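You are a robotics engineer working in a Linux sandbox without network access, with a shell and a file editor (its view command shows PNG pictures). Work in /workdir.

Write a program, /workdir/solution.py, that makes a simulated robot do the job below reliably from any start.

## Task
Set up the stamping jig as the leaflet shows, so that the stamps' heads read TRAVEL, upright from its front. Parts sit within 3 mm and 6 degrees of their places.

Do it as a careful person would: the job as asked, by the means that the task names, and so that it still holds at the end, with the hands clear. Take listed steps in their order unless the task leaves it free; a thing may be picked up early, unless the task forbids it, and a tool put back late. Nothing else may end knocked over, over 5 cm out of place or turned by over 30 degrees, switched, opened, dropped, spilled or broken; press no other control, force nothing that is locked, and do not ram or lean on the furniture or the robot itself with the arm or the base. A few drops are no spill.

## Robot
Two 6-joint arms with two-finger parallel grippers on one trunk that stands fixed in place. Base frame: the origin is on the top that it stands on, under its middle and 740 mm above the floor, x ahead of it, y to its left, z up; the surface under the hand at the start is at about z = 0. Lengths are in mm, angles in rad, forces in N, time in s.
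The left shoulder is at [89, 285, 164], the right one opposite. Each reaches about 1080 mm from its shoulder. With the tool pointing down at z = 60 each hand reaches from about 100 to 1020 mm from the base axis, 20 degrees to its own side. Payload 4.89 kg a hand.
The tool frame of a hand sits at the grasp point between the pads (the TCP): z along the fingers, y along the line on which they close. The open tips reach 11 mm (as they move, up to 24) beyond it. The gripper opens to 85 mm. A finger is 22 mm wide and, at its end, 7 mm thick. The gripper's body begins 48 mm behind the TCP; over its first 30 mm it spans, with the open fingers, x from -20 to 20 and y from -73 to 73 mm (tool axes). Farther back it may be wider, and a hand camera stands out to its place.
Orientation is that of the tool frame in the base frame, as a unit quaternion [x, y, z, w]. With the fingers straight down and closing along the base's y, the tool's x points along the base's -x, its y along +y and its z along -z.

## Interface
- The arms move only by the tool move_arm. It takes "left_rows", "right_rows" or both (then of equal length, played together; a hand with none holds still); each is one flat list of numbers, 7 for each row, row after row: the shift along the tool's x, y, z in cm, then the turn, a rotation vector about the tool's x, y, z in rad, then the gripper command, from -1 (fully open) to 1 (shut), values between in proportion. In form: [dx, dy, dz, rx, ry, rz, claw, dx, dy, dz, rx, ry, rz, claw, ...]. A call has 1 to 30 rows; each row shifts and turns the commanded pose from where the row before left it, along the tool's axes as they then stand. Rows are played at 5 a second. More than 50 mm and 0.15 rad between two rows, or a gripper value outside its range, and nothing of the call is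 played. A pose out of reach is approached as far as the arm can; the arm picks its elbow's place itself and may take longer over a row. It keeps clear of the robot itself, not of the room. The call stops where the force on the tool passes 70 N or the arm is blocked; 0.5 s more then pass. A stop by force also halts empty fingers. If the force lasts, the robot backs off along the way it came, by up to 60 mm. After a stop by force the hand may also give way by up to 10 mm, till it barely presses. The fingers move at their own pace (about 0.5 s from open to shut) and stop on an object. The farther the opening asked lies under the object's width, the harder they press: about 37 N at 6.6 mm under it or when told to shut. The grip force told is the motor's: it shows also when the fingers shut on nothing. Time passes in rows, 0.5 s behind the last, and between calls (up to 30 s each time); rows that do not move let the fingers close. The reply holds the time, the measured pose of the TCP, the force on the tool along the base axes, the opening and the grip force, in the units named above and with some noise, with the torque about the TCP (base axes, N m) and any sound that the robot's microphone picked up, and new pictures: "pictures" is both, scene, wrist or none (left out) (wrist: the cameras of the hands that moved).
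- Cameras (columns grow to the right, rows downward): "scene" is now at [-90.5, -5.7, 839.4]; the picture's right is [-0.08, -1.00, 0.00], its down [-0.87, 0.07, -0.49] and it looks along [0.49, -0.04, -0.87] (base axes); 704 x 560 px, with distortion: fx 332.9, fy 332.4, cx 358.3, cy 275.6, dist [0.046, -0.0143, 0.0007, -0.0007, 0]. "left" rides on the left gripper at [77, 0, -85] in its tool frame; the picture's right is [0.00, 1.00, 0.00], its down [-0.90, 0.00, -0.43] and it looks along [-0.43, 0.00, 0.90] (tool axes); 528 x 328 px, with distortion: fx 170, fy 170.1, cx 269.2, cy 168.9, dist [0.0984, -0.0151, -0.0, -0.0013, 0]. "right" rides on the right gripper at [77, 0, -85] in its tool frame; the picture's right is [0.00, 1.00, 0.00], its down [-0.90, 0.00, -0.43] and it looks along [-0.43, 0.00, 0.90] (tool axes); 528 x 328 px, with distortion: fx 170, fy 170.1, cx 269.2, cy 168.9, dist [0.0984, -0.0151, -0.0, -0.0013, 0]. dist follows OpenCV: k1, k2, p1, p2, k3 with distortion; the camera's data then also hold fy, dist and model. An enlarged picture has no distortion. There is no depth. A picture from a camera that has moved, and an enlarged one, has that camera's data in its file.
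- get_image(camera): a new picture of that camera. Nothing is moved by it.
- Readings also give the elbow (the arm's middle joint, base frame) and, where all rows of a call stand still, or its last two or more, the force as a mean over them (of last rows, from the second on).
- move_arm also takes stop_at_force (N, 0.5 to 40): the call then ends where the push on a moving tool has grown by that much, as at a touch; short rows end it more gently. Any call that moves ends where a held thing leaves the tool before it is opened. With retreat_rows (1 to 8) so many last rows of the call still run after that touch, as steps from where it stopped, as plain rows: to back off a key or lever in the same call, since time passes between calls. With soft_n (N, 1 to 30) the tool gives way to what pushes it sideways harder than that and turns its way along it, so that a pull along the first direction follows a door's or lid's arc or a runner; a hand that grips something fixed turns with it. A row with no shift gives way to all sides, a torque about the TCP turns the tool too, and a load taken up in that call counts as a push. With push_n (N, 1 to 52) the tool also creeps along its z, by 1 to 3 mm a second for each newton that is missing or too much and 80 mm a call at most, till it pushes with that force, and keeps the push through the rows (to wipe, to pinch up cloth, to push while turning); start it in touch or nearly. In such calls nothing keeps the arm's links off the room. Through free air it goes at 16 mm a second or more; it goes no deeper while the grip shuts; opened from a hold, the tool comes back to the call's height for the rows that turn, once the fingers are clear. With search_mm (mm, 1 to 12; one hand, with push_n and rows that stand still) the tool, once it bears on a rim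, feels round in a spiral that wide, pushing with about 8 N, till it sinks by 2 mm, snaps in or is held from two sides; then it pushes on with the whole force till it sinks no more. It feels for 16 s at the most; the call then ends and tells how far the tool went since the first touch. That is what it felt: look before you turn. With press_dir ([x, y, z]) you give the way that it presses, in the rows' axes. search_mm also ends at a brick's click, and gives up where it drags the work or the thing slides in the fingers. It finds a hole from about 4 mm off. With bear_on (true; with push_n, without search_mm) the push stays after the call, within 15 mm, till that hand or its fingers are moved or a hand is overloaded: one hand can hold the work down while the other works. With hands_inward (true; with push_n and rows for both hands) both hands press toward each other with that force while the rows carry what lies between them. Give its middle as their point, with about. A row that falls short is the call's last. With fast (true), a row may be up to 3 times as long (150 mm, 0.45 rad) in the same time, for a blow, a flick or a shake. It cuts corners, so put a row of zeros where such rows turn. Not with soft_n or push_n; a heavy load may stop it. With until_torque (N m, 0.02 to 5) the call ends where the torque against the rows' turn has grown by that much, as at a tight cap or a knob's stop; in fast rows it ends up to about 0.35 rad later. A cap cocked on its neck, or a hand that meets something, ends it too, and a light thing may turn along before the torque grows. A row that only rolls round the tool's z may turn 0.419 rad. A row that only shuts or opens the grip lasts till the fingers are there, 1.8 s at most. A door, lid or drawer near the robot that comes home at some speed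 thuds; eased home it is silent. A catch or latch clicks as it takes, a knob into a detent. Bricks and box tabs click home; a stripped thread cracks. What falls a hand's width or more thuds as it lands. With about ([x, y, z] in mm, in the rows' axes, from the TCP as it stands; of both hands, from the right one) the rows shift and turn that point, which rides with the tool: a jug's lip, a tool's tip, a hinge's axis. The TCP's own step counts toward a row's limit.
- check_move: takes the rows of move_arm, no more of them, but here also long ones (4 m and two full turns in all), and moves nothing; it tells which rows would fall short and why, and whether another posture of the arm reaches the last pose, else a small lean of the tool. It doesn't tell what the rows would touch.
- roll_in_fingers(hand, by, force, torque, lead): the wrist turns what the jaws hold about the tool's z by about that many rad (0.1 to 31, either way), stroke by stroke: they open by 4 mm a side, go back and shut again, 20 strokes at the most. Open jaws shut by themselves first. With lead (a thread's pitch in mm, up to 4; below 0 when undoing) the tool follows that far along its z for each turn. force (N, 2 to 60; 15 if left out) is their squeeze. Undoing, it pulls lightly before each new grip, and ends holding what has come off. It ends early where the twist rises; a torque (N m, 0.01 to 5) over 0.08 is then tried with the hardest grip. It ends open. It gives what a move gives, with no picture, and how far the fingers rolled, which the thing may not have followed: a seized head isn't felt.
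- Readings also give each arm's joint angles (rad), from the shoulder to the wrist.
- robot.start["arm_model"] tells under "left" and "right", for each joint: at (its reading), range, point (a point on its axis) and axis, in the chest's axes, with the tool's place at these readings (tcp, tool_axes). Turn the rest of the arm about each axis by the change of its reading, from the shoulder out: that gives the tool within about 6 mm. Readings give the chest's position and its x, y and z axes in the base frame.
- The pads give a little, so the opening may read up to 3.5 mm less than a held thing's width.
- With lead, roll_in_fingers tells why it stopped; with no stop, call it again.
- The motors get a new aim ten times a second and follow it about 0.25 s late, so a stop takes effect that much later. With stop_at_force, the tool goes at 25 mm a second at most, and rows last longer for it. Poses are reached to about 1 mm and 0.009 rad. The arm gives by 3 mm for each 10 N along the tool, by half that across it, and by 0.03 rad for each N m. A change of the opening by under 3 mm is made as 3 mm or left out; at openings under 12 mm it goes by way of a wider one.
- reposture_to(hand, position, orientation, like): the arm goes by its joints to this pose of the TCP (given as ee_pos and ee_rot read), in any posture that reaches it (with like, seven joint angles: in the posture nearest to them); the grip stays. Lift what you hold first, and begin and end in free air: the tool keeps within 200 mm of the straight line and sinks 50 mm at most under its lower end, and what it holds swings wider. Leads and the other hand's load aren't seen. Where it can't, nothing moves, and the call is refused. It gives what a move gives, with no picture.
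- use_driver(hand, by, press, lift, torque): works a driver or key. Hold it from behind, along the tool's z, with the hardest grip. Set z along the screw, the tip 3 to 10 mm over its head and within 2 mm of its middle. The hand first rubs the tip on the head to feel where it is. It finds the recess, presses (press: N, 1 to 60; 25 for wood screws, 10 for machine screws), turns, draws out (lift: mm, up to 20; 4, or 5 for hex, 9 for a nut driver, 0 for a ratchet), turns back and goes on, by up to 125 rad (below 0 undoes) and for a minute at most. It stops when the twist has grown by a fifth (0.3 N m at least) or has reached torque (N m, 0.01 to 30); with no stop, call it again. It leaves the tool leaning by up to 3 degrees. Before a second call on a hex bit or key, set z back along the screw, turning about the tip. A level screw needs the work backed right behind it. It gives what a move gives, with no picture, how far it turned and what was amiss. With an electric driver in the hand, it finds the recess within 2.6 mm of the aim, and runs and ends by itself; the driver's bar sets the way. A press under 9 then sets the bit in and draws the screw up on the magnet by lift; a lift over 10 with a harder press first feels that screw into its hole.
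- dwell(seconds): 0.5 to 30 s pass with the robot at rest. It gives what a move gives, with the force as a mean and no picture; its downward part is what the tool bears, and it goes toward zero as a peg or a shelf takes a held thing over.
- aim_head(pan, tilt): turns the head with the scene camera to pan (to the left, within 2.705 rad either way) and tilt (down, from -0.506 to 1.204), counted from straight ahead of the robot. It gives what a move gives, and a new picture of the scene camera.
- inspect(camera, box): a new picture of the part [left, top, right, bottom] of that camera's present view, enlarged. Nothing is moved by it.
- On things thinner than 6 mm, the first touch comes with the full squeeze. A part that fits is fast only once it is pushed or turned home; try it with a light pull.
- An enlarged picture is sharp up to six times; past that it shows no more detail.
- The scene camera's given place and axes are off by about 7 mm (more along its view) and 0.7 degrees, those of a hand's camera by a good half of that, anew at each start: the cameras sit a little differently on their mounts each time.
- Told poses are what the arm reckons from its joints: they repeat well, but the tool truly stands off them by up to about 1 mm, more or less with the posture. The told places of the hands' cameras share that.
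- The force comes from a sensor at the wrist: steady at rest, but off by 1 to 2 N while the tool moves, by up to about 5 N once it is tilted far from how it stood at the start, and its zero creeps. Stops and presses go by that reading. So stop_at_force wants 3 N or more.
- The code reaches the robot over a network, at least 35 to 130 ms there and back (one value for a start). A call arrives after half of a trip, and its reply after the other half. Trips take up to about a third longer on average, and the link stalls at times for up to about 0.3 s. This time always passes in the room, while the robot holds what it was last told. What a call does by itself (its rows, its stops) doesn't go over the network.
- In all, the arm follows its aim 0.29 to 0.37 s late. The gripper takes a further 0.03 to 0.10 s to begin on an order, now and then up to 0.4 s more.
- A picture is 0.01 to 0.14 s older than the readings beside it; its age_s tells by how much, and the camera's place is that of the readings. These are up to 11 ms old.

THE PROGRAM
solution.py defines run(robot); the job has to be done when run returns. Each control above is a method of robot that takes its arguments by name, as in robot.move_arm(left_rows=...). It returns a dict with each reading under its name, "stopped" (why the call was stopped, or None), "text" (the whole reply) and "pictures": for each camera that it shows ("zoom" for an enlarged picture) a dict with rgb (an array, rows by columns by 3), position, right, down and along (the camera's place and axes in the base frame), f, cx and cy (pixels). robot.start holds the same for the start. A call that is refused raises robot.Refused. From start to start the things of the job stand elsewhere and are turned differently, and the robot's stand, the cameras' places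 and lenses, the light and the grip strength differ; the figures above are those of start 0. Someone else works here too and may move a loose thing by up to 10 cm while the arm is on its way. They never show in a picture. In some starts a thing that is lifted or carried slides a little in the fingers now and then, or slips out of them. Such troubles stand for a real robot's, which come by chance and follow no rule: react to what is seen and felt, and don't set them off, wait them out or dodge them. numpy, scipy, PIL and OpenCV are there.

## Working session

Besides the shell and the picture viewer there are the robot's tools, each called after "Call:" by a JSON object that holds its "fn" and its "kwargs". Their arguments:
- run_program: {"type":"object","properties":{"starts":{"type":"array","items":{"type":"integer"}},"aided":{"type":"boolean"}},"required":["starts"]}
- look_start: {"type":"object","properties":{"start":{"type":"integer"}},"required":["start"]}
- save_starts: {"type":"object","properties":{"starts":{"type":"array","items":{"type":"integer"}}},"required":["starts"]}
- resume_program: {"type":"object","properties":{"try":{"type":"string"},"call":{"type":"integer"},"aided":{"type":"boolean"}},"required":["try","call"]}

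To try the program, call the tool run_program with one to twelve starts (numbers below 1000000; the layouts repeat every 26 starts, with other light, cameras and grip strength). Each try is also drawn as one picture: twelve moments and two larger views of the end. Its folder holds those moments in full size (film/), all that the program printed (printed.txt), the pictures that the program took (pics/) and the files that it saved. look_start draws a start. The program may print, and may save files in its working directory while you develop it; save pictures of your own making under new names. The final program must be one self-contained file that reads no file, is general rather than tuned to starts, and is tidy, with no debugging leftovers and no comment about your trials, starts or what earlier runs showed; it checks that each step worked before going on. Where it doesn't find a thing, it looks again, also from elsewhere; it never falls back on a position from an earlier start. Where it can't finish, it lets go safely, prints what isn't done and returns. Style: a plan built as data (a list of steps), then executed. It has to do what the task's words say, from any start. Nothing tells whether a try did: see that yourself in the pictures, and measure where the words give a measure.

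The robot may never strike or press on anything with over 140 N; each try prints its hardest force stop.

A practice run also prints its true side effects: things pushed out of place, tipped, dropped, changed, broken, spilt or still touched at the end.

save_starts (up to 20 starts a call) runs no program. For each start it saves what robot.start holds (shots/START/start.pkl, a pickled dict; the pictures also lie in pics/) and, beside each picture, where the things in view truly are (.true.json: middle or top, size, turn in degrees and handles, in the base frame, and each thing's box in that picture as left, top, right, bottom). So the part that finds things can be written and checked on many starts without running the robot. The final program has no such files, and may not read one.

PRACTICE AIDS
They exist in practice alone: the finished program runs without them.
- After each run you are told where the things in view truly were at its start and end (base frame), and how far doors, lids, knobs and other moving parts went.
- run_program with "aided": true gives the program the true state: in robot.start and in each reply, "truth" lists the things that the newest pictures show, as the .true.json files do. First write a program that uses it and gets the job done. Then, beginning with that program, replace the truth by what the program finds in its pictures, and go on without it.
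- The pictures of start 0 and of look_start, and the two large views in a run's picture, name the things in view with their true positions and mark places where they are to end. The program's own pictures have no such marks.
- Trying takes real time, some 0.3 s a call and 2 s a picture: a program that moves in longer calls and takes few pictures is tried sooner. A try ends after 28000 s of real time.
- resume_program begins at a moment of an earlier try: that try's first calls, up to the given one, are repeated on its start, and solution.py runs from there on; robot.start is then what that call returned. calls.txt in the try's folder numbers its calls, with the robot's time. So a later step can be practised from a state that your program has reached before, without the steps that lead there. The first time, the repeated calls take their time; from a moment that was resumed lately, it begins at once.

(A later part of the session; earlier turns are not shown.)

```bash
cd /workdir && for s in 2 14 11; do echo == $s; grep -A8 "> lay_top_up" runs/041_start$s/trace.txt | grep "SOUND\|lay_top\|pick" | cut -c1-200 | sed 's/right hand out of reach, approached as far as the arm can://' | head -14;  done; echo; sed -n '/> lay_top_up/,$p' runs/041_start11/trace.txt | grep "SOUND\|> pick\|! \|locate  ->\|bevels\|STOPPED\|look_again  ->" | cut -c1-190| sed 's/right hand out of reach, approached as far as the arm can://' | sed -n 1,34p; grep "STOPPED.*70\|STOPPED.*block" runs/041_start2/trace.txt | cut -c1-300
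```

```text
== 2
 176.0     > lay_top_up (stamp guide, [129.8 100.4 0.0 | -89.9 0.0 0.0])
 180.4       SOUND  row 12 (row 12: the arm would meet the robot's body; short by 4.0 mm and 0.14 rad)
 181.5       SOUND  row 2 (row 2: the arm would meet the robot's body; short by 38.0 mm and 0.0 rad)
 181.5     ! lay_top_up the right hand fell short
== 14
 171.1     > lay_top_up (stamp guide, [127.9 159.8 0.0 | -45.0 0.0 0.0])
 174.8       SOUND  row 8 (row 8: the arm would meet the robot's body; short by 3.0 mm and 0.122 rad)
 176.0       SOUND  row 2 (row 2: the arm would meet the robot's body; short by 34.0 mm and 0.017 rad)
 177.2     ! lay_top_up the right hand fell short
 327.2     > lay_top_up (stamp guide, [130.7 100.4 0.0 | -90.5 0.0 0.0])
 331.9       SOUND  row 12 (row 12: the arm would meet the robot's body; short by 4.0 mm and 0.14 rad)
 338.9       > pick (stamp guide, stamp guide28.0[130.9 119.3 95.3 | -82.0 -89.9 171.6](), )
== 11
 166.7     > lay_top_up (stamp guide, [128.0 159.3 0.0 | -44.6 0.0 0.0])
 170.3       SOUND  row 8 (row 8: the arm would meet the robot's body; short by 3.0 mm and 0.122 rad)
 171.5       SOUND  row 2 (row 2: the arm would meet the robot's body; short by 34.0 mm and 0.017 rad)
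 172.6     ! lay_top_up the right hand fell short

 170.3       SOUND  row 8 (row 8: the arm would meet the robot's body; short by 3.0 mm and 0.122 rad)
 171.5       SOUND  row 2 (row 2: the arm would meet the robot's body; short by 34.0 mm and 0.017 rad)
 172.6     ! lay_top_up the right hand fell short
 172.6   ! stand_up the right hand fell short
 183.1     ! locate the right hand fell short
 183.1   ! find the right hand fell short
 197.8       locate  -> stamp guide20.0[209.4 132.6 8.1 | 139.0 4.5 -21.1](v39, v40) 
 218.5         STOPPED stopped in row 4 (right hand): the force on the tool changed by as much as was asked; the commanded pose now lies on the row's line, as far along as the tool got [196.
 231.1     locate  -> stamp guide20.0[200.8 116.8 0.5 | 136.7 0.7 -5.4](v43, v44) 
 258.2     > pick (stamp guide, stamp guide20.0[199.0 115.7 -0.0 | -43.4 -0.0 0.0](v43, v44), )
 268.2       look_again  -> stamp guide20.0[199.4 118.5 0.0 | -44.1 0.0 -0.0](v43, v44, v51, v52) 
 289.9         STOPPED stopped in row 13 (right hand): the force on the tool changed by as much as was asked; the commanded pose now lies on the row's line, as far along as the tool got [142
 298.8     locate  -> stamp guide20.0[156.3 102.5 -0.7 | 4.6 -1.2 5.1](v55, v56) 
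 320.6     > pick (stamp guide, stamp guide20.0[156.2 100.2 0.0 | -175.5 0.0 -0.0](v55, v56), )
 330.2     ! pick the stamp guide is no longer where it was seen
 330.2   ! tip_upright the stamp guide is no longer where it was seen
 352.4     locate  -> stamp guide20.0[211.2 119.6 -2.1 | 5.0 -0.9 -16.1](v75, v76) 
 374.6     > pick (stamp guide, stamp guide20.0[211.2 119.1 0.0 | 4.9 -0.0 -0.0](v75, v76), )
 384.4     ! pick the stamp guide is no longer where it was seen
 384.4   ! tip_upright the stamp guide is no longer where it was seen
 391.8     locate  -> stamp guide20.0[211.1 126.3 -0.7 | 5.0 -1.1 -2.7](v85, v86) 
 413.7     > pick (stamp guide, stamp guide20.0[210.7 127.6 -0.0 | 4.8 -0.0 -0.0](v85, v86), )
 423.6       look_again  -> stamp guide20.0[210.6 125.1 0.0 | 4.9 -0.0 0.0](v85, v86, v93, v94) 
 435.4       STOPPED stopped in row 5 (right hand): the held thing left the tool; the commanded pose is now the measured one [186.2, 123.4, 153.7] [-0.3, -0.3, -0.6] 0.0
 435.4     ! set_down the part slipped out of the fingers
 435.4   ! tip_upright the part slipped out of the fingers
 441.6     locate  -> stamp guide28.0[211.8 136.8 1.1 | 177.1 -0.1 0.6](v98, v99) 
 441.6     shows_bevels ((v98, v99)) -> True 
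 451.3   > pick (stamp guide, stamp guide28.0[212.2 137.0 0.0 | 177.1 0.0 0.0](v98, v99), )
 461.2     look_again  -> stamp guide28.0[212.3 136.3 0.0 | 177.1 0.0 -0.0](v98, v99, v102, v103) 
 465.6       STOPPED stopped in row 7 (right hand): the force on the tool changed by as much as was asked; the commanded pose now lies on the row's line, as far along as the tool got [237.9,
 483.7       STOPPED stopped in row 5 (right hand): the force on the tool changed by as much as was asked; the commanded pose now lies on the row's line, as far along as the tool got [282.1,
 491.5     locate  -> jig28.0[265.0 12.8 0.0 | -133.8 0.0 0.0](v110, v111) 
 255.4       STOPPED stopped in row 7 (right hand): the force on the tool passed its limit at 70 N (the readings are from after the stop); the commanded pose is now the measured one [155.7, 64.0, 170.1] [1.0, 0.0, 0.0] 56.8
```

```bash
cd /workdir; wc -l dev/p*.py; cat build.sh exp.sh; cat dev/p6_job.py
```

```text
  143 dev/p1_geometry.py
  217 dev/p2_things.py
  170 dev/p3_fit.py
  268 dev/p4_find.py
  208 dev/p5_hand.py
  793 dev/p6_job.py
 1799 total
#!/bin/bash
# build.sh [dev]: concatenates the parts; with dev also the recorder
cd /workdir; cat dev/p[1-9]_*.py > dev/core.py; cp dev/core.py solution.py
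[ "$1" = dev ] && cat dev/rec.py >> solution.py
python3 -c "import solution"
#!/bin/bash
# exp.sh N 'which expr' nparts [seed]
cd /workdir; ./build.sh dev && cat dev/exp$1.py >> solution.py && echo "_WHICH=lambda p: $2
_SEED=${4:-0}
_pio=parts_in_order; parts_in_order=lambda: _pio()[:$3]
import warnings; warnings.simplefilter('ignore')
_pr=print
def print(s,*a): _pr(s.replace('Trying again: the ','').replace('right hand ','').replace(' out of the fingers','').replace('fingers did not get down round the','not down:').replace(' on its way',''),*a,end=' ')" >> solution.py && python3 -c "import solution"


# ---------------------------------------------------------------- the job

LOOK_HEIGHT = 138.0     # of the TCP; the tips then pass over everything on the mat
CLEAR_HEIGHT = 108.0    # of the lowest point of whatever is carried
HIGH = 305.0            # over the leaflet and under the shelf
MIDDLE = (280, 0)       # of the bench
LOOK_OPENING = 56.0
PAD_WIDTH = 22.0
SLANT = math.pi / 4
STANDING = flat(0, 0, 0, math.pi) @ pose(turn=(0, -math.pi / 2, 0))     # a lying thing, stood on end
PATIENCE = 36           # with one part, in weights of trouble
SURVEY_STATIONS = [(300, 0), (300, -240), (300, 240), (370, -380), (390, 120), (390, -150), (350, 400), (240, 60)]


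def nearest_turn(found, expected):
    """A symmetric thing's pose, half turned if that brings it nearer to the expected one."""
    return found if abs(wrap(heading(found) - heading(expected))) < math.pi / 2 else found @ HALF_TURN


def at_height(tool, z):
    return shifted(tool, z=z - tool[2, 3])


def square_region(centre, radius, z):
    return [(centre[0] + i * radius, centre[1] + j * radius, z) for i in (-1, 0, 1) for j in (-1, 0, 1)]


def grasp_pose(kind, where, place, flip, tilt, slant=0.0):
    """The tool pose that grips a thing at a place along it, leaning with it by up to the tilt.

    With a slant the tool also leans along the thing, the camera on the upper side, and the pads' corners take it."""
    pivot = (kind.tip_level + kind.size[2]) / 2
    swing = unit(np.cross((0, 0, 1), where[:3, 2]))
    excess = max(lean(where) - tilt, 0) if lean(where) > 0.06 else lean(where)
    frame = nudged(where @ flat(place, 0, pivot), np.r_[0, 0, 0, -excess * swing])
    tips = frame @ flat(0, 0, kind.tip_level - pivot, flip) @ pose(turn=(0, slant, 0))
    return tips @ flat(-PAD_WIDTH / 2 if slant else 0, 0, tip_reach(kind.size[1])) @ DOWN


def slanted_grasp(kind, where):
    """The tool pose that grips a stamp or the guide from aslant over its +x end, in order to stand it up or lay it."""
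    return grasp_pose(kind, where, 20 if kind is LYING_STAMP else 0, 0, math.pi, SLANT)


def centred(grip):
    """A thing's pose in the tool frame once the pads have squared it up between them."""
    across = np.sign(grip[1, 1]) * np.array([0.0, 1.0, 0.0])
    along = unit(grip[:3, 0] * (1, 0, 1))
    result = pose(grip[:3, 3] * (1, 0, 1))
    result[:3, :3] = np.column_stack([along, across, np.cross(along, across)])
    return result


@dataclass
class Sighting:
    """A thing that has been measured, and the views that showed it."""
    kind: Kind
    pose: np.ndarray
    views: list
    score: float = 1.0


class Job:
    def __init__(self, robot):
        self.hands = {side: Hand(robot, side) for side in ("right", "left")}
        self.hand = self.hands["right"]
        self.jig = None
        self.fitted = []
        self.last_seen = {}
        self.astray = None      # about where the present stamp is, once it is out of both the rack and the hand
        self.blocks = 0         # how often something was in the way of the hand for the present part
        self.part = None        # the part that was gripped last
        self.held = None        # its kind, while it is in the fingers
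        self.grip = None        # and its pose in the tool frame
        self.left_at = None     # its pose when it was let go

    # ------------------------------------------------------------ getting about

    def prepare(self):
        """Both hands rise off the leaflet and draw back, and the left one makes room."""
        for hand in self.hands.values():
            up = at_height(hand.tool, max(hand.tool[2, 3], HIGH))
            hand.move(up, downward(min(up[0, 3], 360), up[1, 3], HIGH, 0))
            hand.set_opening(LOOK_OPENING)
        self.swing(self.hands["left"], math.radians(150))

    def swing(self, hand, bearing):
        """Takes a hand round its arm's foot, stretching it once it is past the bench."""
        dx, dy = hand.tool[:2, 3] - hand.foot
        start, goals = math.atan2(dy, dx), []
        for angle in np.linspace(start, bearing, math.ceil(abs(bearing - start) / 0.3) + 2)[1:]:
            radius = np.interp(angle, [0.0, 1.2, 2.6], [330, 400, 560])
            spot = hand.foot + radius * np.array([math.cos(angle), math.sin(angle)])
            goals.append(downward(*spot, HIGH, hand.bearing(spot)))
        hand.move(*goals)

    def safe_height(self):
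        if self.held is not None:
            return max(LOOK_HEIGHT, CLEAR_HEIGHT + box_corners(self.grip, self.held.size)[:, 2].max())
        return LOOK_HEIGHT if self.astray is None else LOOK_HEIGHT + 30

    def route(self, goal, start=None, height=None):
        """Up, across and down to the goal."""
        start = self.hand.aim if start is None else start
        height = height or self.safe_height()
        return [at_height(start, max(height, start[2, 3])), at_height(goal, max(height, goal[2, 3])), goal]

    def first_in_reach(self, tools):
        return next((tool for tool in tools if self.hand.can_reach(*self.route(tool))), None)

    def travel(self, tool):
        """Goes to a tool pose. Where the robot's own body is in the way, the hand turns over the middle of the bench."""
        step = 25 if self.held else 40
        try:
            self.hand.move(*self.route(tool), step=step)
        except FellShort:
            up, over, _ = self.route(tool)
            middle = [shifted(spot, *(MIDDLE - spot[:2, 3])) for spot in (up, over)]
            self.hand.move(up, *middle, over, tool, step=step)
        self.hand.rest()
        self.check_hold()

    def go(self, *choices):
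        """Goes to the first of these tool poses that is in reach."""
        tool = self.first_in_reach(choices)
        if tool is None:
            raise Blocked(f"the {self.hand.side} hand cannot reach the place")
        self.travel(tool)

    @staticmethod
    def over_rack(rack):
        return [flat(*rack[:2, 3], 175, facing) @ flat(50, 0, 0) @ DOWN for facing in (0, -0.8, 0.8, -1.6, 1.6, 3.1)]

    def viewpoints(self, where, aside=38.0):
        """Tool poses that look along a thing from a little to one side, the handiest first."""
        poses = []
        for rank, (along, across, turn) in enumerate([(0, aside, 0), (50, aside, 0), (-50, aside, 0), (0, 0, math.pi / 2)]):
            for flip in (0, math.pi):
                for side in (1, -1):
                    frame = flat(*where[:2, 3], self.safe_height(), heading(where) + flip + turn)
                    tool = frame @ flat(along, side * across, 0) @ DOWN
                    swivel = abs(self.hand.wrist(tool) - self.hand.wrist(self.hand.aim))
                    poses.append((10 * rank + swivel + (tool[0, 3] - where[0, 3]) / 100, tool))
        return [tool for _, tool in sorted(poses, key=lambda item: item[0])]

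    # ------------------------------------------------------------ looking

    def covers(self, kind):
        """What may hide a thing of this kind: the jig, or, for the jig, what the hand holds."""
        if kind.name != "jig":
            return [(self.jig, jig_kind(self.fitted).shape.solids)]
        if self.held is None:
            return []
        length, width, height = self.held.size
        return [(self.hand.tool @ self.grip, Shape().solid(length + 3, width + 3, -1, height + 1).solids)]

    def close_views(self, where, size, margin=8.0):
        spans = [(-0.5, 0.02), (-0.02, 0.5)] if size[0] > 100 else [(-0.5, 0.5)]
        views = [self.hand.look(box_corners(where, size, margin, span)) for span in spans]
        return [view for view in views if view]

    def sightings(self, kind, centre, radius, guess=None):
        """Poses at which the thing may be: the guess, and then what has its colour and outline."""
        if guess is not None:
            yield guess
        view = self.hand.look(square_region(centre, radius, kind.size[2]))
        if view:
            yield from sight(view, kind, np.array(centre, float), radius + 60, self.jig if kind is LYING_STAMP else None)
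        # On the jig's base a stamp doesn't stand out by its colour.
        if kind is LYING_STAMP and np.linalg.norm(self.jig[:2, 3] - centre) < radius:
            yield from (self.jig @ flat(x, y, BASE_TOP) for y in (-24, 24) for x in (0, -28, 28, -56, 56))

    def lookouts(self, kind, guess):
        """Takes the hand to one place after another, and yields the middle and radius of what it overlooks there."""
        side = {"jig": 0, RACK.name: 240}.get(kind.name, -240) if guess is None else guess[1, 3]
        stations = sorted(SURVEY_STATIONS[:3], key=lambda station: abs(station[1] - side)) + SURVEY_STATIONS[3:]
        places = [([downward(x, y, 280, 0)], (x - 10, y), 230) for x, y in stations]
        if guess is not None:
            places.insert(0, (self.over_rack(guess) if kind is RACK else self.viewpoints(guess), guess[:2, 3], 130))
        for tools, centre, radius in places:
            tool = self.first_in_reach(tools)
            if tool is not None:
                self.travel(tool)
                yield centre, radius

    def identify(self, kinds, centre, radius, guess=None):
        """The sighting of a thing that has the colour and the edges of one of these kinds, or None."""
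        best, found = GOOD_FIT, None
        for rough in self.sightings(kinds[0], centre, radius, guess):
            views = self.close_views(rough, kinds[0].size, 14)
            for kind in kinds:
                loose = kind if self.hand.calibrated else replace(kind, slack=ANY_WAY)
                fit = settle_on(views, loose, rough, self.covers(kind))
                likely = kind.slack is ANY_WAY or lean(fit.pose) < 0.3
                if fit.score > best and likely and has_colour(views, kind, fit.pose):
                    best, found = fit.score, Sighting(kind, fit.pose, views, fit.score)
                if best > SURE_FIT:
                    return found
        return found

    def locate(self, kinds, guess=None):
        """Finds a thing and measures it from close above. The hand goes low only over what has been identified."""
        for centre, radius in self.lookouts(kinds[0], guess):
            aimed_at = guess if radius < 200 else None
            for _ in range(4):
                found = self.identify(kinds, centre, radius, aimed_at)
                if found is None or aimed_at is None and not self.look_from_aside(found):
                    break
                if aimed_at is not None:
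                    change = gap(aimed_at, nearest_turn(found.pose, aimed_at))
                    if np.linalg.norm(change[:2]) < 25 and abs(change[5]) < 0.3:
                        return found
                aimed_at, centre, radius = found.pose, found.pose[:2, 3], 130
                self.go(*self.viewpoints(aimed_at))
        raise Lost(f"the {kinds[0].name} was not found")

    def look_again(self, found):
        """The sighting, improved by a look from where the hand stands now; None if that look doesn't bear it out."""
        kind, covers = found.kind, self.covers(found.kind)
        views = self.close_views(found.pose, kind.size)
        fit = refine(found.views + views, kind.shape, found.pose, kind.slack, covers, reaches=(3, 2, 1.5, 1, 0.8, 0.6, 0.6))
        if refine(views, kind.shape, fit.pose, LEVEL, covers, reaches=(0.6,)).score < GOOD_FIT:
            return None
        return Sighting(kind, grounded(found.views + views, kind, fit.pose, covers), found.views + views)

    def look_from_aside(self, found):
        """Looks again from a step further on. That tells a thing from its drawing on the leaflet."""
        x, y = np.copysign((30, 40), found.pose[:2, 3] - self.hand.aim[:2, 3])
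        self.go(*(shifted(self.hand.aim, *step) for step in ((x, y), (-x, y), (x, -y), (-x, -y))))
        if found.kind is LYING_STAMP:
            views = found.views + self.close_views(found.pose, LYING_STAMP.size, 14)
            found.pose = settle_on(views, LYING_STAMP, found.pose, self.covers(STAMP)).pose
        return self.look_again(found)

    # ------------------------------------------------------------ the jig

    def study_jig(self):
        """Looks at the jig from all round. That tells where the camera sits on its hand, and which side is the front."""
        hand, kind = self.hand, jig_kind(self.fitted)
        for _ in range(6):
            self.jig = self.locate([kind], self.jig).pose
            seen = []
            for tool in self.stations_round(self.jig):
                self.travel(tool)
                seen.append(self.identify([kind], self.jig[:2, 3], 130, self.jig))
            seen = [found for found in seen if found and found.score > 0.75]
            if len(seen) < 3:
                continue
            stations = [found.views for found in seen]
            fit = learn_mount(hand, stations, [nearest_turn(found.pose, self.jig) for found in seen], kind)
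            singles = [refine(views, kind.shape, fit.pose, LEVEL) for views in stations]
            agree = all(np.linalg.norm(gap(fit.pose, single.pose)[:2]) < 0.8 and single.score > found.score - 0.2
                        for single, found in zip(singles, seen))
            if not agree:
                hand.mount_error = np.eye(4)
                continue
            hand.calibrated = True
            front = self.front_side(sum(stations, []), fit.pose)
            if front:
                self.jig = fit.pose if front < 0 else fit.pose @ HALF_TURN
                return
        raise Trouble("the jig could not be measured")

    def stations_round(self, jig):
        """Tool poses that look at the jig from its four sides, in the order of the wrist's turn."""
        stations = []
        for quarter in range(4):
            for skew in (0, 0.3, -0.3):
                frame = flat(*jig[:2, 3], LOOK_HEIGHT, heading(jig) + quarter * math.pi / 2 + skew)
                tool = frame @ (flat(-25, 0, 0) if quarter % 2 else flat(15, 0, 35 * quarter)) @ DOWN
                if self.hand.can_reach(*self.route(tool)):
                    stations.append(tool)
                    break
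< truncated lines 297-525 >
...ways_out(self, found):
        """Tool poses on a thing's top, each with a shift that draws the thing towards bare mat, the best first."""
        length, width, height = found.kind.size
        frame = flat(*found.pose[:2, 3], 0, heading(found.pose))
        clutter = self.overlook(found)

        def hindrance(shift):
            on_the_way = sum(clutter.area(frame @ flat(*(share * shift)), length / 2, width / 2) for share in (0.3, 0.6, 1))
            return 2 * on_the_way + clutter.area(frame @ flat(*shift), 70, width / 2 + 45) + 4 * np.linalg.norm(shift)

        angles = np.radians(np.arange(10, 360, 20))
        shifts = [np.array([far * math.cos(angle), far * math.sin(angle), 0]) for far in (30, 55, 80) for angle in angles]
        along = np.roll(found.kind.grip_places, 1 - self.blocks // 2)[0]
        for shift in sorted(shifts, key=hindrance)[:12]:
            side = np.sign(shift[1])
            top = carry(found.pose, (along, side * 8, height)) + (0, 0, tip_reach(0))
            for facing in (-side, side):
                yield downward(*top, heading(frame) + facing * math.pi / 2), frame[:3, :3] @ shift

    def drag_clear(self, part, found):
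        """Presses the shut finger tips on a part's top and draws it away from what stands beside it."""
        hand = self.hand
        for tool, shift in self.ways_out(found):
            end = hand.harder(shifted(tool, *shift), 10)
            if hand.can_reach(*self.route(hand.harder(tool, 5)), end, shifted(end, z=60), shifted(end, z=140)):
                self.travel(at_height(tool, self.safe_height()))
                hand.set_opening(0)
                hand.creep(shifted(tool, z=8))
                if hand.sink(14, 1.5, 4):
                    hand.press(2.5)
                    hand.play(hand.rows([shifted(hand.aim, *shift)], 5, 0.1), stop_at_force=12)
                    self.note_loose(part, shifted(found.pose, *shift))
                return self.back_off()

    def make_room(self, part):
        """Frees a part that the fingers don't get round. A tag on its board is freed by laying the guide aside."""
        found = self.find(part)
        if part.kind is TAG and self.blocks == 2 and self.part is None:
            guide = parts_in_order()[1]
            self.take(guide, self.find_upright(guide))
            self.lay_aside()
        elif found.kind is not STAMP:
            self.drag_clear(part, found)

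    def holding(self, where):
        """The tool pose that holds the part at this pose, shifted so that it just stands on the mat."""
        return shifted(where, z=-box_corners(where, self.held.size)[:, 2].min()) @ inverse(self.grip)

    def set_down(self, choices, widen=10):
        """Sets the held part on the mat, by feel, in the first of these poses that is in reach."""
        hand = self.hand
        for where in choices:
            tool = hand.harder(self.holding(where), 10)
            if hand.can_reach(*self.route(tool), tool @ flat(0, 0, -45)):
                break
        else:
            raise Blocked(f"there is no clear place in reach for the {self.part.name}")
        self.travel(shifted(self.holding(where), z=30))
        if lean(where) > 0.5:
            self.measure_grip()
            hand.line_up(shifted(self.holding(where), z=15))
        if not hand.sink(40, 1.5, 4):
            raise Trouble(f"the {self.part.name} did not touch the mat")
        self.check_hold()
        self.let_go(widen)

    def lay_aside(self):
        frames = self.clear_places(self.overlook(), max(self.held.size[0] / 2, 40))
        self.set_down(frame @ flat(0, 0, 0, math.pi / 2) for frame in frames)

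    def top_side(self, guide):
        """The tipped guide's pose, turned so that its +y face is the one that belongs on top."""
        widths = []
        for side in (1, -1):
            frames = [guide @ flat(along, side * 15, 0, -side * math.pi / 2) for along in (0, 30, -30)]
            tool = self.first_in_reach(downward(*frame[:2, 3], LOOK_HEIGHT, heading(frame)) for frame in frames)
            if tool is None:
                return guide
            self.travel(tool)
            widths.append(bevel_width(self.close_views(guide, TIPPED_GUIDE.size), guide, side))
        return guide if widths[0] >= widths[1] else guide @ HALF_TURN

    def is_upside_down(self, guide):
        """Whether the guide's bevels show neither in the views that found it nor in others from across it."""
        if shows_bevels(guide.views, guide.pose):
            return False
        self.go(*reversed(self.viewpoints(guide.pose)))
        return not shows_bevels(self.close_views(guide.pose, GUIDE_SIZE), guide.pose)

    def tip_upright(self, part, found):
        """Sets a tipped guide down leaning past its balance, so that it settles on its underside."""
        found.pose = self.top_side(found.pose)
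        clutter = self.overlook(found)
        self.pick(part, found, self.choose_grasp(part, found, clutter))
        leaning = flat(0, 0, 0, math.pi / 2) @ pose(turn=(0.82, 0, 0))
        self.set_down((frame @ leaning for frame in self.clear_places(clutter, 97)), widen=6)

    def can_stand_up(self, kind, frame, clutter, margin):
        """Whether there is room and reach to grip a thing that lies there from aslant and to stand it on end."""
        for where in (frame, frame @ HALF_TURN) if kind is UPTURNED_GUIDE else (frame,):
            grasp = slanted_grasp(kind, where)
            tools = grasp, shifted(where @ STANDING, z=kind.size[0] / 2) @ inverse(where) @ grasp
            if not clutter.leaves_room(where, 40) or not all(
                    self.hand.can_reach(*self.route(self.hand.harder(tool, margin))) for tool in tools):
                return False
        return True

    def stand_up(self, part, found):
        """Stands a lying thing on end in a slanted grip. Where there is no room for that, it lays it elsewhere."""
        kind, clutter, frame = found.kind, self.overlook(found), flat(*found.pose[:2, 3], 0, heading(found.pose))
        if found.pose[2, 3] < 5 and lean(found.pose) < 0.15 and self.can_stand_up(kind, frame, clutter, 10):
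            self.pick(part, found, lambda where: slanted_grasp(kind, where))
            self.set_down([frame @ STANDING])
            if kind is UPTURNED_GUIDE:
                self.lay_top_up(part, frame @ HALF_TURN)
        else:
            self.pick(part, found, self.choose_grasp(part, found, clutter))
            self.set_down(frame for frame in self.clear_places(clutter, 40) if self.can_stand_up(kind, frame, clutter, 25))

    def lay_top_up(self, part, frame):
        """Reaches over the guide, which has been stood on end, grips it from its top's side and lays it on the frame."""
        standing = self.left_at @ pose((0, 0, GUIDE_SIZE[2]), (math.pi, 0, 0))
        over = at_height(slanted_grasp(GUIDE, standing) @ flat(0, 0, -40), GUIDE_SIZE[0] + 55)
        self.hand.move(at_height(self.hand.aim, over[2, 3]))
        self.travel(over)
        self.pick(part, Sighting(GUIDE, standing, []), lambda where: slanted_grasp(GUIDE, where))
        self.set_down([frame])

    def find_upright(self, part):
        """Finds the part, and sets it on its feet if it has fallen over."""
        for _ in range(5):
            found = self.find(part)
            if found.kind is GUIDE and self.part is part and self.is_upside_down(found):
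                found.kind = UPTURNED_GUIDE
            if found.kind is part.kind:
                return found
            (self.tip_upright if found.kind is TIPPED_GUIDE else self.stand_up)(part, found)
        raise Trouble(f"the {part.name} does not stay upright")

    def take(self, part, found):
        clutter = self.overlook(found) if self.part is part and not part.letter else None
        self.pick(part, found, self.choose_grasp(part, found, clutter))

    # ------------------------------------------------------------ placing

    def tool_over(self, part, rise):
        """The tool poses that hold the part this far over its seat, the one that turns the wrist least first."""
        tools = [shifted(seat, z=rise) @ inverse(self.grip) for seat in self.seats(part)]
        return sorted(tools, key=lambda tool: abs(self.hand.wrist(tool) - self.hand.wrist(self.hand.aim)))

    def bring_over_seat(self, part):
        """Carries the part to just over its seat, and lines it up by looks at the jig and at the grip."""
        hand, hover = self.hand, part.entry + 4
        # Beside the jig, the part hides little of it and is itself seen against the bare mat.
        beside, rise = (50, CLEAR_HEIGHT - part.seat[2, 3]) if part.letter else (36, POST_TOP + 22 - part.seat[2, 3])
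        for _ in range(3):
            tool = self.first_in_reach(self.tool_over(part, 0))
            spots = [] if tool is None else [shifted(tool, z=rise) @ flat(0, side * beside, 0) for side in (1, -1)]
            self.go(*sorted(spots, key=lambda spot: spot[0, 3]))
            self.measure_grip()
            if self.measure_jig():
                break
            self.find_jig_again()
        else:
            raise Trouble("the jig does not stay in place")
        hand.move(self.tool_over(part, rise)[0], step=15)
        hand.line_up(self.tool_over(part, hover)[0], self.grip[:3, 3])

    def height_over_seat(self, part):
        return (self.hand.tool @ self.grip)[2, 3] - part.seat[2, 3]

    def put(self, part):
        """Lowers the part onto its seat by feel, and lets go only once the seat bears it."""
        hand = self.hand
        self.bring_over_seat(part)
        self.check_hold()
        touched = hand.sink(self.height_over_seat(part) - part.entry + 4, 1.0, 11 if part.kind is GUIDE else 7)
        if not touched:
            hand.sink(self.height_over_seat(part) - 3, 2.0, 9)
        if self.height_over_seat(part) < part.entry - 2.5:
            touched = hand.sink(self.height_over_seat(part) + 8, 1.0, 6)
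        self.check_hold()
        if not touched or not -5.5 < self.height_over_seat(part) < min(part.entry / 2.4, 5):
            raise Trouble(f"the {part.name} came to {self.height_over_seat(part):.0f} mm over its seat")
        self.let_go()

    def is_seated(self, part):
        """Looks, from over the jig, whether the part sits in its place."""
        seat = self.jig @ part.seat
        if part.letter:
            view = self.hand.look(box_corners(shifted(seat, z=STAMP_SIZE[2]), (12, 12, 0), 10))
            where = read_stamps(view, seat, 12, 12).get(part.letter) if view else None
            return where is not None and np.abs(gap(seat, where)[:2]).max() < 2.5 and abs(gap(seat, where)[5]) < 0.09
        views, covers = self.close_views(seat, part.kind.size), [(self.jig, posts().solids)]
        fit = refine(views, part.kind.shape, seat, (10, 10, 0.5, 1e-4, 0.005, 0.1), covers)
        error = np.abs(difference(seat, fit.pose))
        return fit.score > 0.75 and error[:2].max() < 1.8 and error[2] < 3 and error[4:].max() < 0.02

    def attempt(self, part):
        if self.held not in (None, part.kind):
            self.lay_aside()
        if self.held is None:
            found = self.find_upright(part)
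            if np.abs(gap(self.jig @ part.seat, found.pose)[:3]).max() < 4 and self.is_seated(part):
                return
            self.take(part, found)
        self.put(part)
        if not self.is_seated(part):
            raise Trouble(f"the {part.name} does not sit in its place")

    def install(self, part):
        """Puts a part in its place, trying again after each mishap."""
        patience, self.blocks, hemmed_in = PATIENCE, 0, False
        while part not in self.fitted:
            try:
                if hemmed_in:
                    self.make_room(part)
                self.attempt(part)
                self.last_seen[part.name], self.astray = self.jig @ part.seat, None
                self.fitted.append(part)
            except Trouble as trouble:
                patience -= trouble.weight
                if patience <= 0:
                    raise
                print(f"Trying again: {trouble}.")
                self.back_off()
                self.blocks += isinstance(trouble, Blocked)
                hemmed_in = isinstance(trouble, Blocked) and self.held is None and self.blocks % 2 == 0

    def back_off(self):
        """Rises clear, towards the middle of the bench if it can't straight up. Notes where the part fell if it did."""
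        hand = self.hand
        for aside in (0, 20, 40, 60):
            hand.rest()
            if self.has_slipped():
                self.note_loose(self.part, hand.tool @ self.grip)
                self.held = None
            if self.held is None and hand.claw > 0.99 and hand.opening > 3:
                hand.set_opening(hand.opening + 6)
            goal = shifted(hand.aim, *(aside * unit(MIDDLE - hand.aim[:2, 3])))
            with contextlib.suppress(Trouble):
                hand.move(at_height(goal, max(goal[2, 3], self.safe_height())), step=12)
                break
        if self.held is None:
            hand.set_opening(LOOK_OPENING)

    def check_word(self):
        """Reads the heads from above, from the jig's front."""
        self.find_jig_again()
        self.go(*(flat(*self.jig[:2, 3], 190, facing) @ flat(60, 0, 0) @ DOWN for facing in (0, 0.8, -0.8)))
        wrong = [part.name for part in self.fitted if part.letter and not self.is_seated(part)]
        if wrong:
            raise Trouble(f"not in place: {', '.join(wrong)}")

    def withdraw(self):
        self.go(downward(330, -300, HIGH, 0))

    def give_up(self):
        """Sets down what is held, on bare mat or else right below, and takes the hand clear."""
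        with contextlib.suppress(Trouble, self.hand.robot.Refused):
            self.back_off()
            if self.held is not None:
                self.lay_aside()
        with contextlib.suppress(Trouble, self.hand.robot.Refused):
            if self.held is not None:
                self.hand.sink(self.hand.tool[2, 3], 4, 5)
                self.let_go()
            self.withdraw()


def build_plan():
    """The steps as (what it achieves, the method of Job, its arguments), in the leaflet's order."""
    return [("make room for the working hand", Job.prepare, ()),
            ("find the jig and its front", Job.study_jig, ()),
            *((f"put the {part.name} in place", Job.install, (part,)) for part in parts_in_order()),
            (f"check that the heads read {WORD}", Job.check_word, ()),
            ("take the hands clear", Job.withdraw, ())]


def run(robot):
    job, plan = Job(robot), build_plan()
    for index, (_, action, arguments) in enumerate(plan):
        try:
            action(job, *arguments)
        except (Trouble, robot.Refused) as trouble:
            job.give_up()
            print(f"Stopped: {trouble}.")
            print("Not done: " + "; ".join(name for name, _, _ in plan[index:]) + ".")
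            return
    print(f"The jig is set up and reads {WORD}.")
```

```bash
cd /workdir; cat dev/p5_hand.py; cat dev/p1_geometry.py
```

```text
# ---------------------------------------------------------------- hands

class Trouble(Exception):
    """A step did not go as planned. Its weight tells how much of the patience with a part it uses up."""
    weight = 2


class Slipped(Trouble):
    """A thing has left the fingers."""
    weight = 1


class Blocked(Trouble):
    """Something stands in the way of the hand."""


class FellShort(Blocked):
    """The arm could not follow a move."""


class Lost(Trouble):
    """A thing was looked for everywhere and not found."""
    weight = 12


DOWN = pose(turn=(0, math.pi, 0))
FULL_OPENING = 85.0
WRIST_RANGE = 2.9
AIM_GRID = np.array([1.0] * 3 + [math.radians(0.5)] * 3)    # the steps in which the arm follows its aim


def downward(x, y, z, facing):
    """The tool pointing down, its camera behind it and looking towards the heading `facing`."""
    return flat(x, y, z, facing) @ DOWN


def gap(a, b):
    """Shift and rotation vector that lead from a to b, in the base axes."""
    return np.r_[b[:3, 3] - a[:3, 3], Rotation.from_matrix(b[:3, :3] @ a[:3, :3].T).as_rotvec()]


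def nudged(m, change):
    """The pose m, shifted and turned where it stands, in the base axes."""
    result = pose(m[:3, 3] + change[:3], change[3:])
    result[:3, :3] = result[:3, :3] @ m[:3, :3]
    return result


def facing_and_tilt(tool):
    turn = Rotation.from_matrix((tool @ DOWN)[:3, :3])
    _, _, z, w = turn.as_quat()
    facing = wrap(2 * math.atan2(z, w))
    return facing, (Rotation.from_rotvec((0, 0, -facing)) * turn).as_rotvec()


class Hand:
    """One arm with its gripper and its camera."""

    def __init__(self, robot, side):
        self.robot, self.side = robot, side
        self.outward = 1 if side == "left" else -1
        model = robot.start["arm_model"][side]
        self.foot = np.array(model["point"][0][:2])
        self.sidestep = abs(np.subtract(model["tcp"], model["point"][0]) @ model["axis"][1])
        self.claw = -1.0
        self.offset = np.zeros(6)   # from the tool's told pose to the one that goes with its camera's told pose
        self.read(robot.start)
        self.aim = self.tool
        self.lens = robot.start["pictures"][side]
        self.mount = inverse(self.tool) @ camera_pose(self.lens)
        self.mount_error = np.eye(4)
        self.calibrated = False

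    def read(self, reply):
        told = pose(reply[self.side + "_ee_pos"], Rotation.from_quat(reply[self.side + "_ee_rot"]).as_rotvec())
        self.tool = nudged(told, self.offset)
        self.opening = reply[self.side + "_grip_width"]
        self.force = np.array(reply[self.side + "_contact_force"])
        return reply

    def distance(self, position):
        return float(np.linalg.norm(np.asarray(position)[:2] - self.foot))

    def bearing(self, position):
        """The heading of the arm when its tool points down at this position."""
        dx, dy = np.asarray(position)[:2] - self.foot
        return math.atan2(dy, dx) + self.outward * math.asin(min(1.0, self.sidestep / math.hypot(dx, dy)))

    def harder(self, tool, margin):
        """A tool pose moved by the margin towards the nearer edge of the arm's reach."""
        outwards = unit(tool[:2, 3] - self.foot) * (1 if self.distance(tool[:3, 3]) > 500 else -1)
        return shifted(tool, *(margin * outwards), -margin / 2)

    def wrist(self, tool):
        return wrap(facing_and_tilt(tool)[0] - self.bearing(tool[:3, 3]))

    def leg(self, start, end, step, turn):
        """Poses along a straight line, turning the way that keeps the wrist inside its range."""
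        wrists = self.wrist(start), self.wrist(end)
        tilts = facing_and_tilt(start)[1], facing_and_tilt(end)[1]

        def between(share):
            position = start[:3, 3] + share * (end[:3, 3] - start[:3, 3])
            facing = self.bearing(position) + wrists[0] + share * (wrists[1] - wrists[0])
            return flat(*position, facing) @ pose(turn=tilts[0] + share * (tilts[1] - tilts[0])) @ DOWN

        trial = [between(k / 8) for k in range(9)]
        steps = np.array([difference(a, b) for a, b in zip(trial, trial[1:])])
        count = math.ceil(8 * max(np.linalg.norm(steps[:, :3], axis=1).max() / step,
                                  np.linalg.norm(steps[:, 3:], axis=1).max() / turn, 0.01))
        return [between((k + 1) / count) for k in range(count)]

    def rows(self, goals, step, turn):
        poses = [self.aim]
        for goal in goals:
            poses += self.leg(poses[-1], goal, step, turn)
        return [[*(difference(a, b) * (0.1, 0.1, 0.1, 1, 1, 1)), self.claw] for a, b in zip(poses, poses[1:])]

    def as_argument(self, rows):
        return {self.side + "_rows": [float(value) for row in rows for value in row]}

    def play(self, rows, **options):
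        """Plays the rows and returns why they were stopped, if they were."""
        for first in range(0, len(rows), 30):
            batch = rows[first:first + 30]
            reply = self.read(self.robot.move_arm(**self.as_argument(batch), **options))
            if reply["stopped"]:
                self.aim = self.tool
                return reply["stopped"]
            for row in batch:
                self.aim = self.aim @ pose(np.multiply(row[:3], 10), row[3:6])
        return None

    def can_reach(self, *goals):
        if any(abs(self.wrist(goal)) > WRIST_RANGE or self.distance(goal[:3, 3]) < self.sidestep for goal in goals):
            return False
        rows = self.rows(goals, 300, 0.9)
        return len(rows) <= 30 and "short" not in self.robot.check_move(**self.as_argument(rows))["text"]

    def move(self, *goals, step=40, **options):
        """Goes through the goals in free air."""
        stopped = self.play(self.rows(goals, step, 0.135), **options)
        self.aim = nudged(self.tool, np.clip(gap(self.tool, self.aim), -0.8 * AIM_GRID, 0.8 * AIM_GRID))
        if stopped and "left the tool" in stopped:
            raise Slipped("the part slipped out of the fingers")
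        if stopped:
            raise Blocked(f"the {self.side} hand met something on its way")
        miss = gap(self.tool, goals[-1])
        if np.linalg.norm(miss[:3]) > 8 or np.linalg.norm(miss[3:]) > 0.1:
            raise FellShort(f"the {self.side} hand fell short")

    def creep(self, goal):
        """Goes to a goal down among the things, stopping at any touch."""
        self.move(goal, step=5, stop_at_force=7)
        self.rest()

    def line_up(self, goal, point=(0, 0, 0)):
        """Brings a point that rides with the tool as exactly to its place as the arm's steps allow."""
        self.creep(goal)
        for _ in range(4):
            error = gap(self.tool, goal)
            error[:3] = carry(goal, point) - carry(self.tool, point)
            error[2] = 0
            steps = np.where(np.abs(error) > 0.62 * AIM_GRID, np.round(error / AIM_GRID), 0)
            if not steps.any():
                return
            if steps[3:].any():
                steps[:3] = 0
            self.move(nudged(self.aim, steps * AIM_GRID))
            self.rest()

    def sink(self, depth, step, force, along=(0, 0, -1)):
        """Goes down by the depth, or until it touches. Tells whether it touched."""
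        goal = shifted(self.aim, *(depth * np.array(along)))
        return depth > 0.2 and bool(self.play(self.rows([goal], step, 0.1), stop_at_force=force))

    def press(self, depth):
        """From a touch, bears down lightly: the arm gives by this depth."""
        self.play(self.rows([shifted(self.aim, z=-depth)], 2, 0.1))

    def rest(self):
        self.read(self.robot.dwell(seconds=0.5))

    def set_opening(self, width):
        self.claw = float(np.clip(1 - 2 * width / FULL_OPENING, -1, 1))
        self.play([[0, 0, 0, 0, 0, 0, self.claw]] * 2)

    def look(self, points, margin=3):
        """An enlarged picture of the points from where the hand stands, or None if they are out of view."""
        local = carry(inverse(self.tool @ self.mount @ self.mount_error), points)
        local = local[local[:, 2] > 10]
        if not len(local):
            return None
        lens = self.lens
        matrix = np.array([[lens["f"], 0, lens["cx"]], [0, lens.get("fy", lens["f"]), lens["cy"]], [0, 0, 1]])
        rays = np.c_[np.clip(local[:, :2] / local[:, 2:], -1.5, 1.5), np.ones(len(local))]
        pixels = cv2.projectPoints(rays, np.zeros(3), np.zeros(3), matrix, np.array(lens.get("dist", [0.0] * 5)))[0][:, 0]
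        size = np.array(lens["rgb"].shape[1::-1])
        low, high = np.clip(pixels.min(0) - margin, 0, size), np.clip(pixels.max(0) + margin, 0, size)
        if (high - low).min() < 5:
            return None
        reply = self.robot.inspect(camera=self.side, box=[int(round(value)) for value in (*low, *high)])
        view = View(reply["pictures"]["zoom"], self)
        change = gap(self.tool, view.tool)
        self.offset, self.tool, self.aim = self.offset + change, view.tool, nudged(self.aim, change)
        return view
"""Sets up the stamping jig: tag on the anvil, guide on the posts, stamps reading TRAVEL.

Every part is found with a hand camera and measured by fitting the edges of its known
shape. Lengths are in mm, angles in rad, poses are 4 x 4 matrices in the base frame.
"""
import contextlib
import itertools
import math
from dataclasses import dataclass, replace

import cv2
import numpy as np
from scipy.optimize import least_squares
from scipy.spatial.transform import Rotation


# ---------------------------------------------------------------- poses

def pose(position=(0, 0, 0), turn=(0, 0, 0)):
    """The pose with this position and this rotation vector."""
    m = np.eye(4)
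    m[:3, :3] = Rotation.from_rotvec(np.array(turn, float)).as_matrix()
    m[:3, 3] = position
    return m


def flat(x, y, z, yaw=0.0):
    return pose((x, y, z), (0, 0, yaw))


def shifted(m, x=0.0, y=0.0, z=0.0):
    """The pose m, moved along the base axes."""
    return pose((x, y, z)) @ m


def inverse(m):
    return np.linalg.inv(m)


def carry(m, points):
    return np.asarray(points, float) @ m[:3, :3].T + m[:3, 3]


def difference(a, b):
    """Shift and rotation vector that lead from a to b, in the axes of a."""
    d = inverse(a) @ b
    return np.r_[d[:3, 3], Rotation.from_matrix(d[:3, :3]).as_rotvec()]


def heading(m):
    return math.atan2(m[1, 0], m[0, 0])


def lean(m):
    """The angle between the pose's z axis and the vertical."""
    return math.acos(np.clip(m[2, 2], -1, 1))


def on_ray(eye, point, z):
    """Where the line of sight from the eye through the point is at this height."""
    return eye + (point - eye) * (z - eye[2]) / (point[2] - eye[2])


def wrap(angle):
    return (angle + math.pi) % (2 * math.pi) - math.pi


def unit(v):
    return v / np.maximum(np.linalg.norm(v, axis=-1, keepdims=True), 1e-9)


HALF_TURN = flat(0, 0, 0, math.pi)


# ---------------------------------------------------------------- shapes

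class Shape:
    """Points on a thing's edges with their directions, and the boxes that can hide them."""

    def __init__(self):
        self.points = np.zeros((0, 3))
        self.tangents = np.zeros((0, 3))
        self.solids = []

    def add(self, points, tangents):
        self.points = np.vstack([self.points, points])
        self.tangents = np.vstack([self.tangents, np.broadcast_to(tangents, points.shape)])
        return self

    def line(self, a, b, step):
        a, b = np.array(a, float), np.array(b, float)
        count = max(2, round(np.linalg.norm(b - a) / step))
        share = (np.arange(count) + 1) / (count + 1)
        return self.add(a + share[:, None] * (b - a), unit(b - a))

    def rectangle(self, length, width, z, x=0.0, steps=(4, 2)):
        for side in (-0.5, 0.5):
            self.line((x - length / 2, side * width, z), (x + length / 2, side * width, z), steps[0])
            self.line((x + side * length, -width / 2, z), (x + side * length, width / 2, z), steps[1])
        return self

    def circle(self, diameter, z, x, count=16):
        angles = np.arange(count) * 2 * math.pi / count
        c, s, zero = np.cos(angles), np.sin(angles), np.zeros(count)
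        return self.add(np.c_[c, s, zero] * diameter / 2 + (x, 0, z), np.c_[-s, c, zero])

    def solid(self, length, width, bottom, top, x=0.0):
        self.solids.append(np.array([[x - length / 2, -width / 2, bottom], [x + length / 2, width / 2, top]]))
        return self

    def join(self, other, where):
        """Adds another shape at a pose that is square to the axes."""
        self.solids += [np.sort(carry(where, solid), axis=0) for solid in other.solids]
        return self.add(carry(where, other.points), other.tangents @ where[:3, :3].T)


def hidden(points, eye, solids):
    """Which points lie behind one of the boxes, seen from the eye."""
    ray = eye - points
    ray = np.where(np.abs(ray) < 1e-6, 1e-6, ray)
    result = np.zeros(len(points), bool)
    for low, high in solids:
        a, b = (low + 0.15 - points) / ray, (high - 0.15 - points) / ray
        enter, leave = np.minimum(a, b).max(1), np.maximum(a, b).min(1)
        result |= (enter < leave) & (leave > 0) & (enter < 1)
    return result


def tip_reach(opening):
    """How far the finger tips stand beyond the TCP at this opening."""
    return float(np.interp(opening, [0, 20, 40, 60, 85], [24.3, 23.9, 22.0, 18.6, 11.0]))


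def gripper_solids(opening):
    """Boxes round the fingers and the gripper's body, in the tool frame."""
    inner, tip = opening / 2 - 0.6, tip_reach(opening)
    fingers = [((-13, inner, tip - 40), (13, inner + 10, tip + 2)),
               ((-15, inner + 5, tip - 42), (15, inner + 24, tip - 16)),
               ((-22, min(inner + 1, 12), -60), (22, 78, tip - 38))]
    solids = [np.array([(-40, -45, -140), (22, 45, -46)], float)]
    for box in np.array(fingers, float):
        solids += [box, np.sort(box * (1, -1, 1), axis=0)]
    return solids
```

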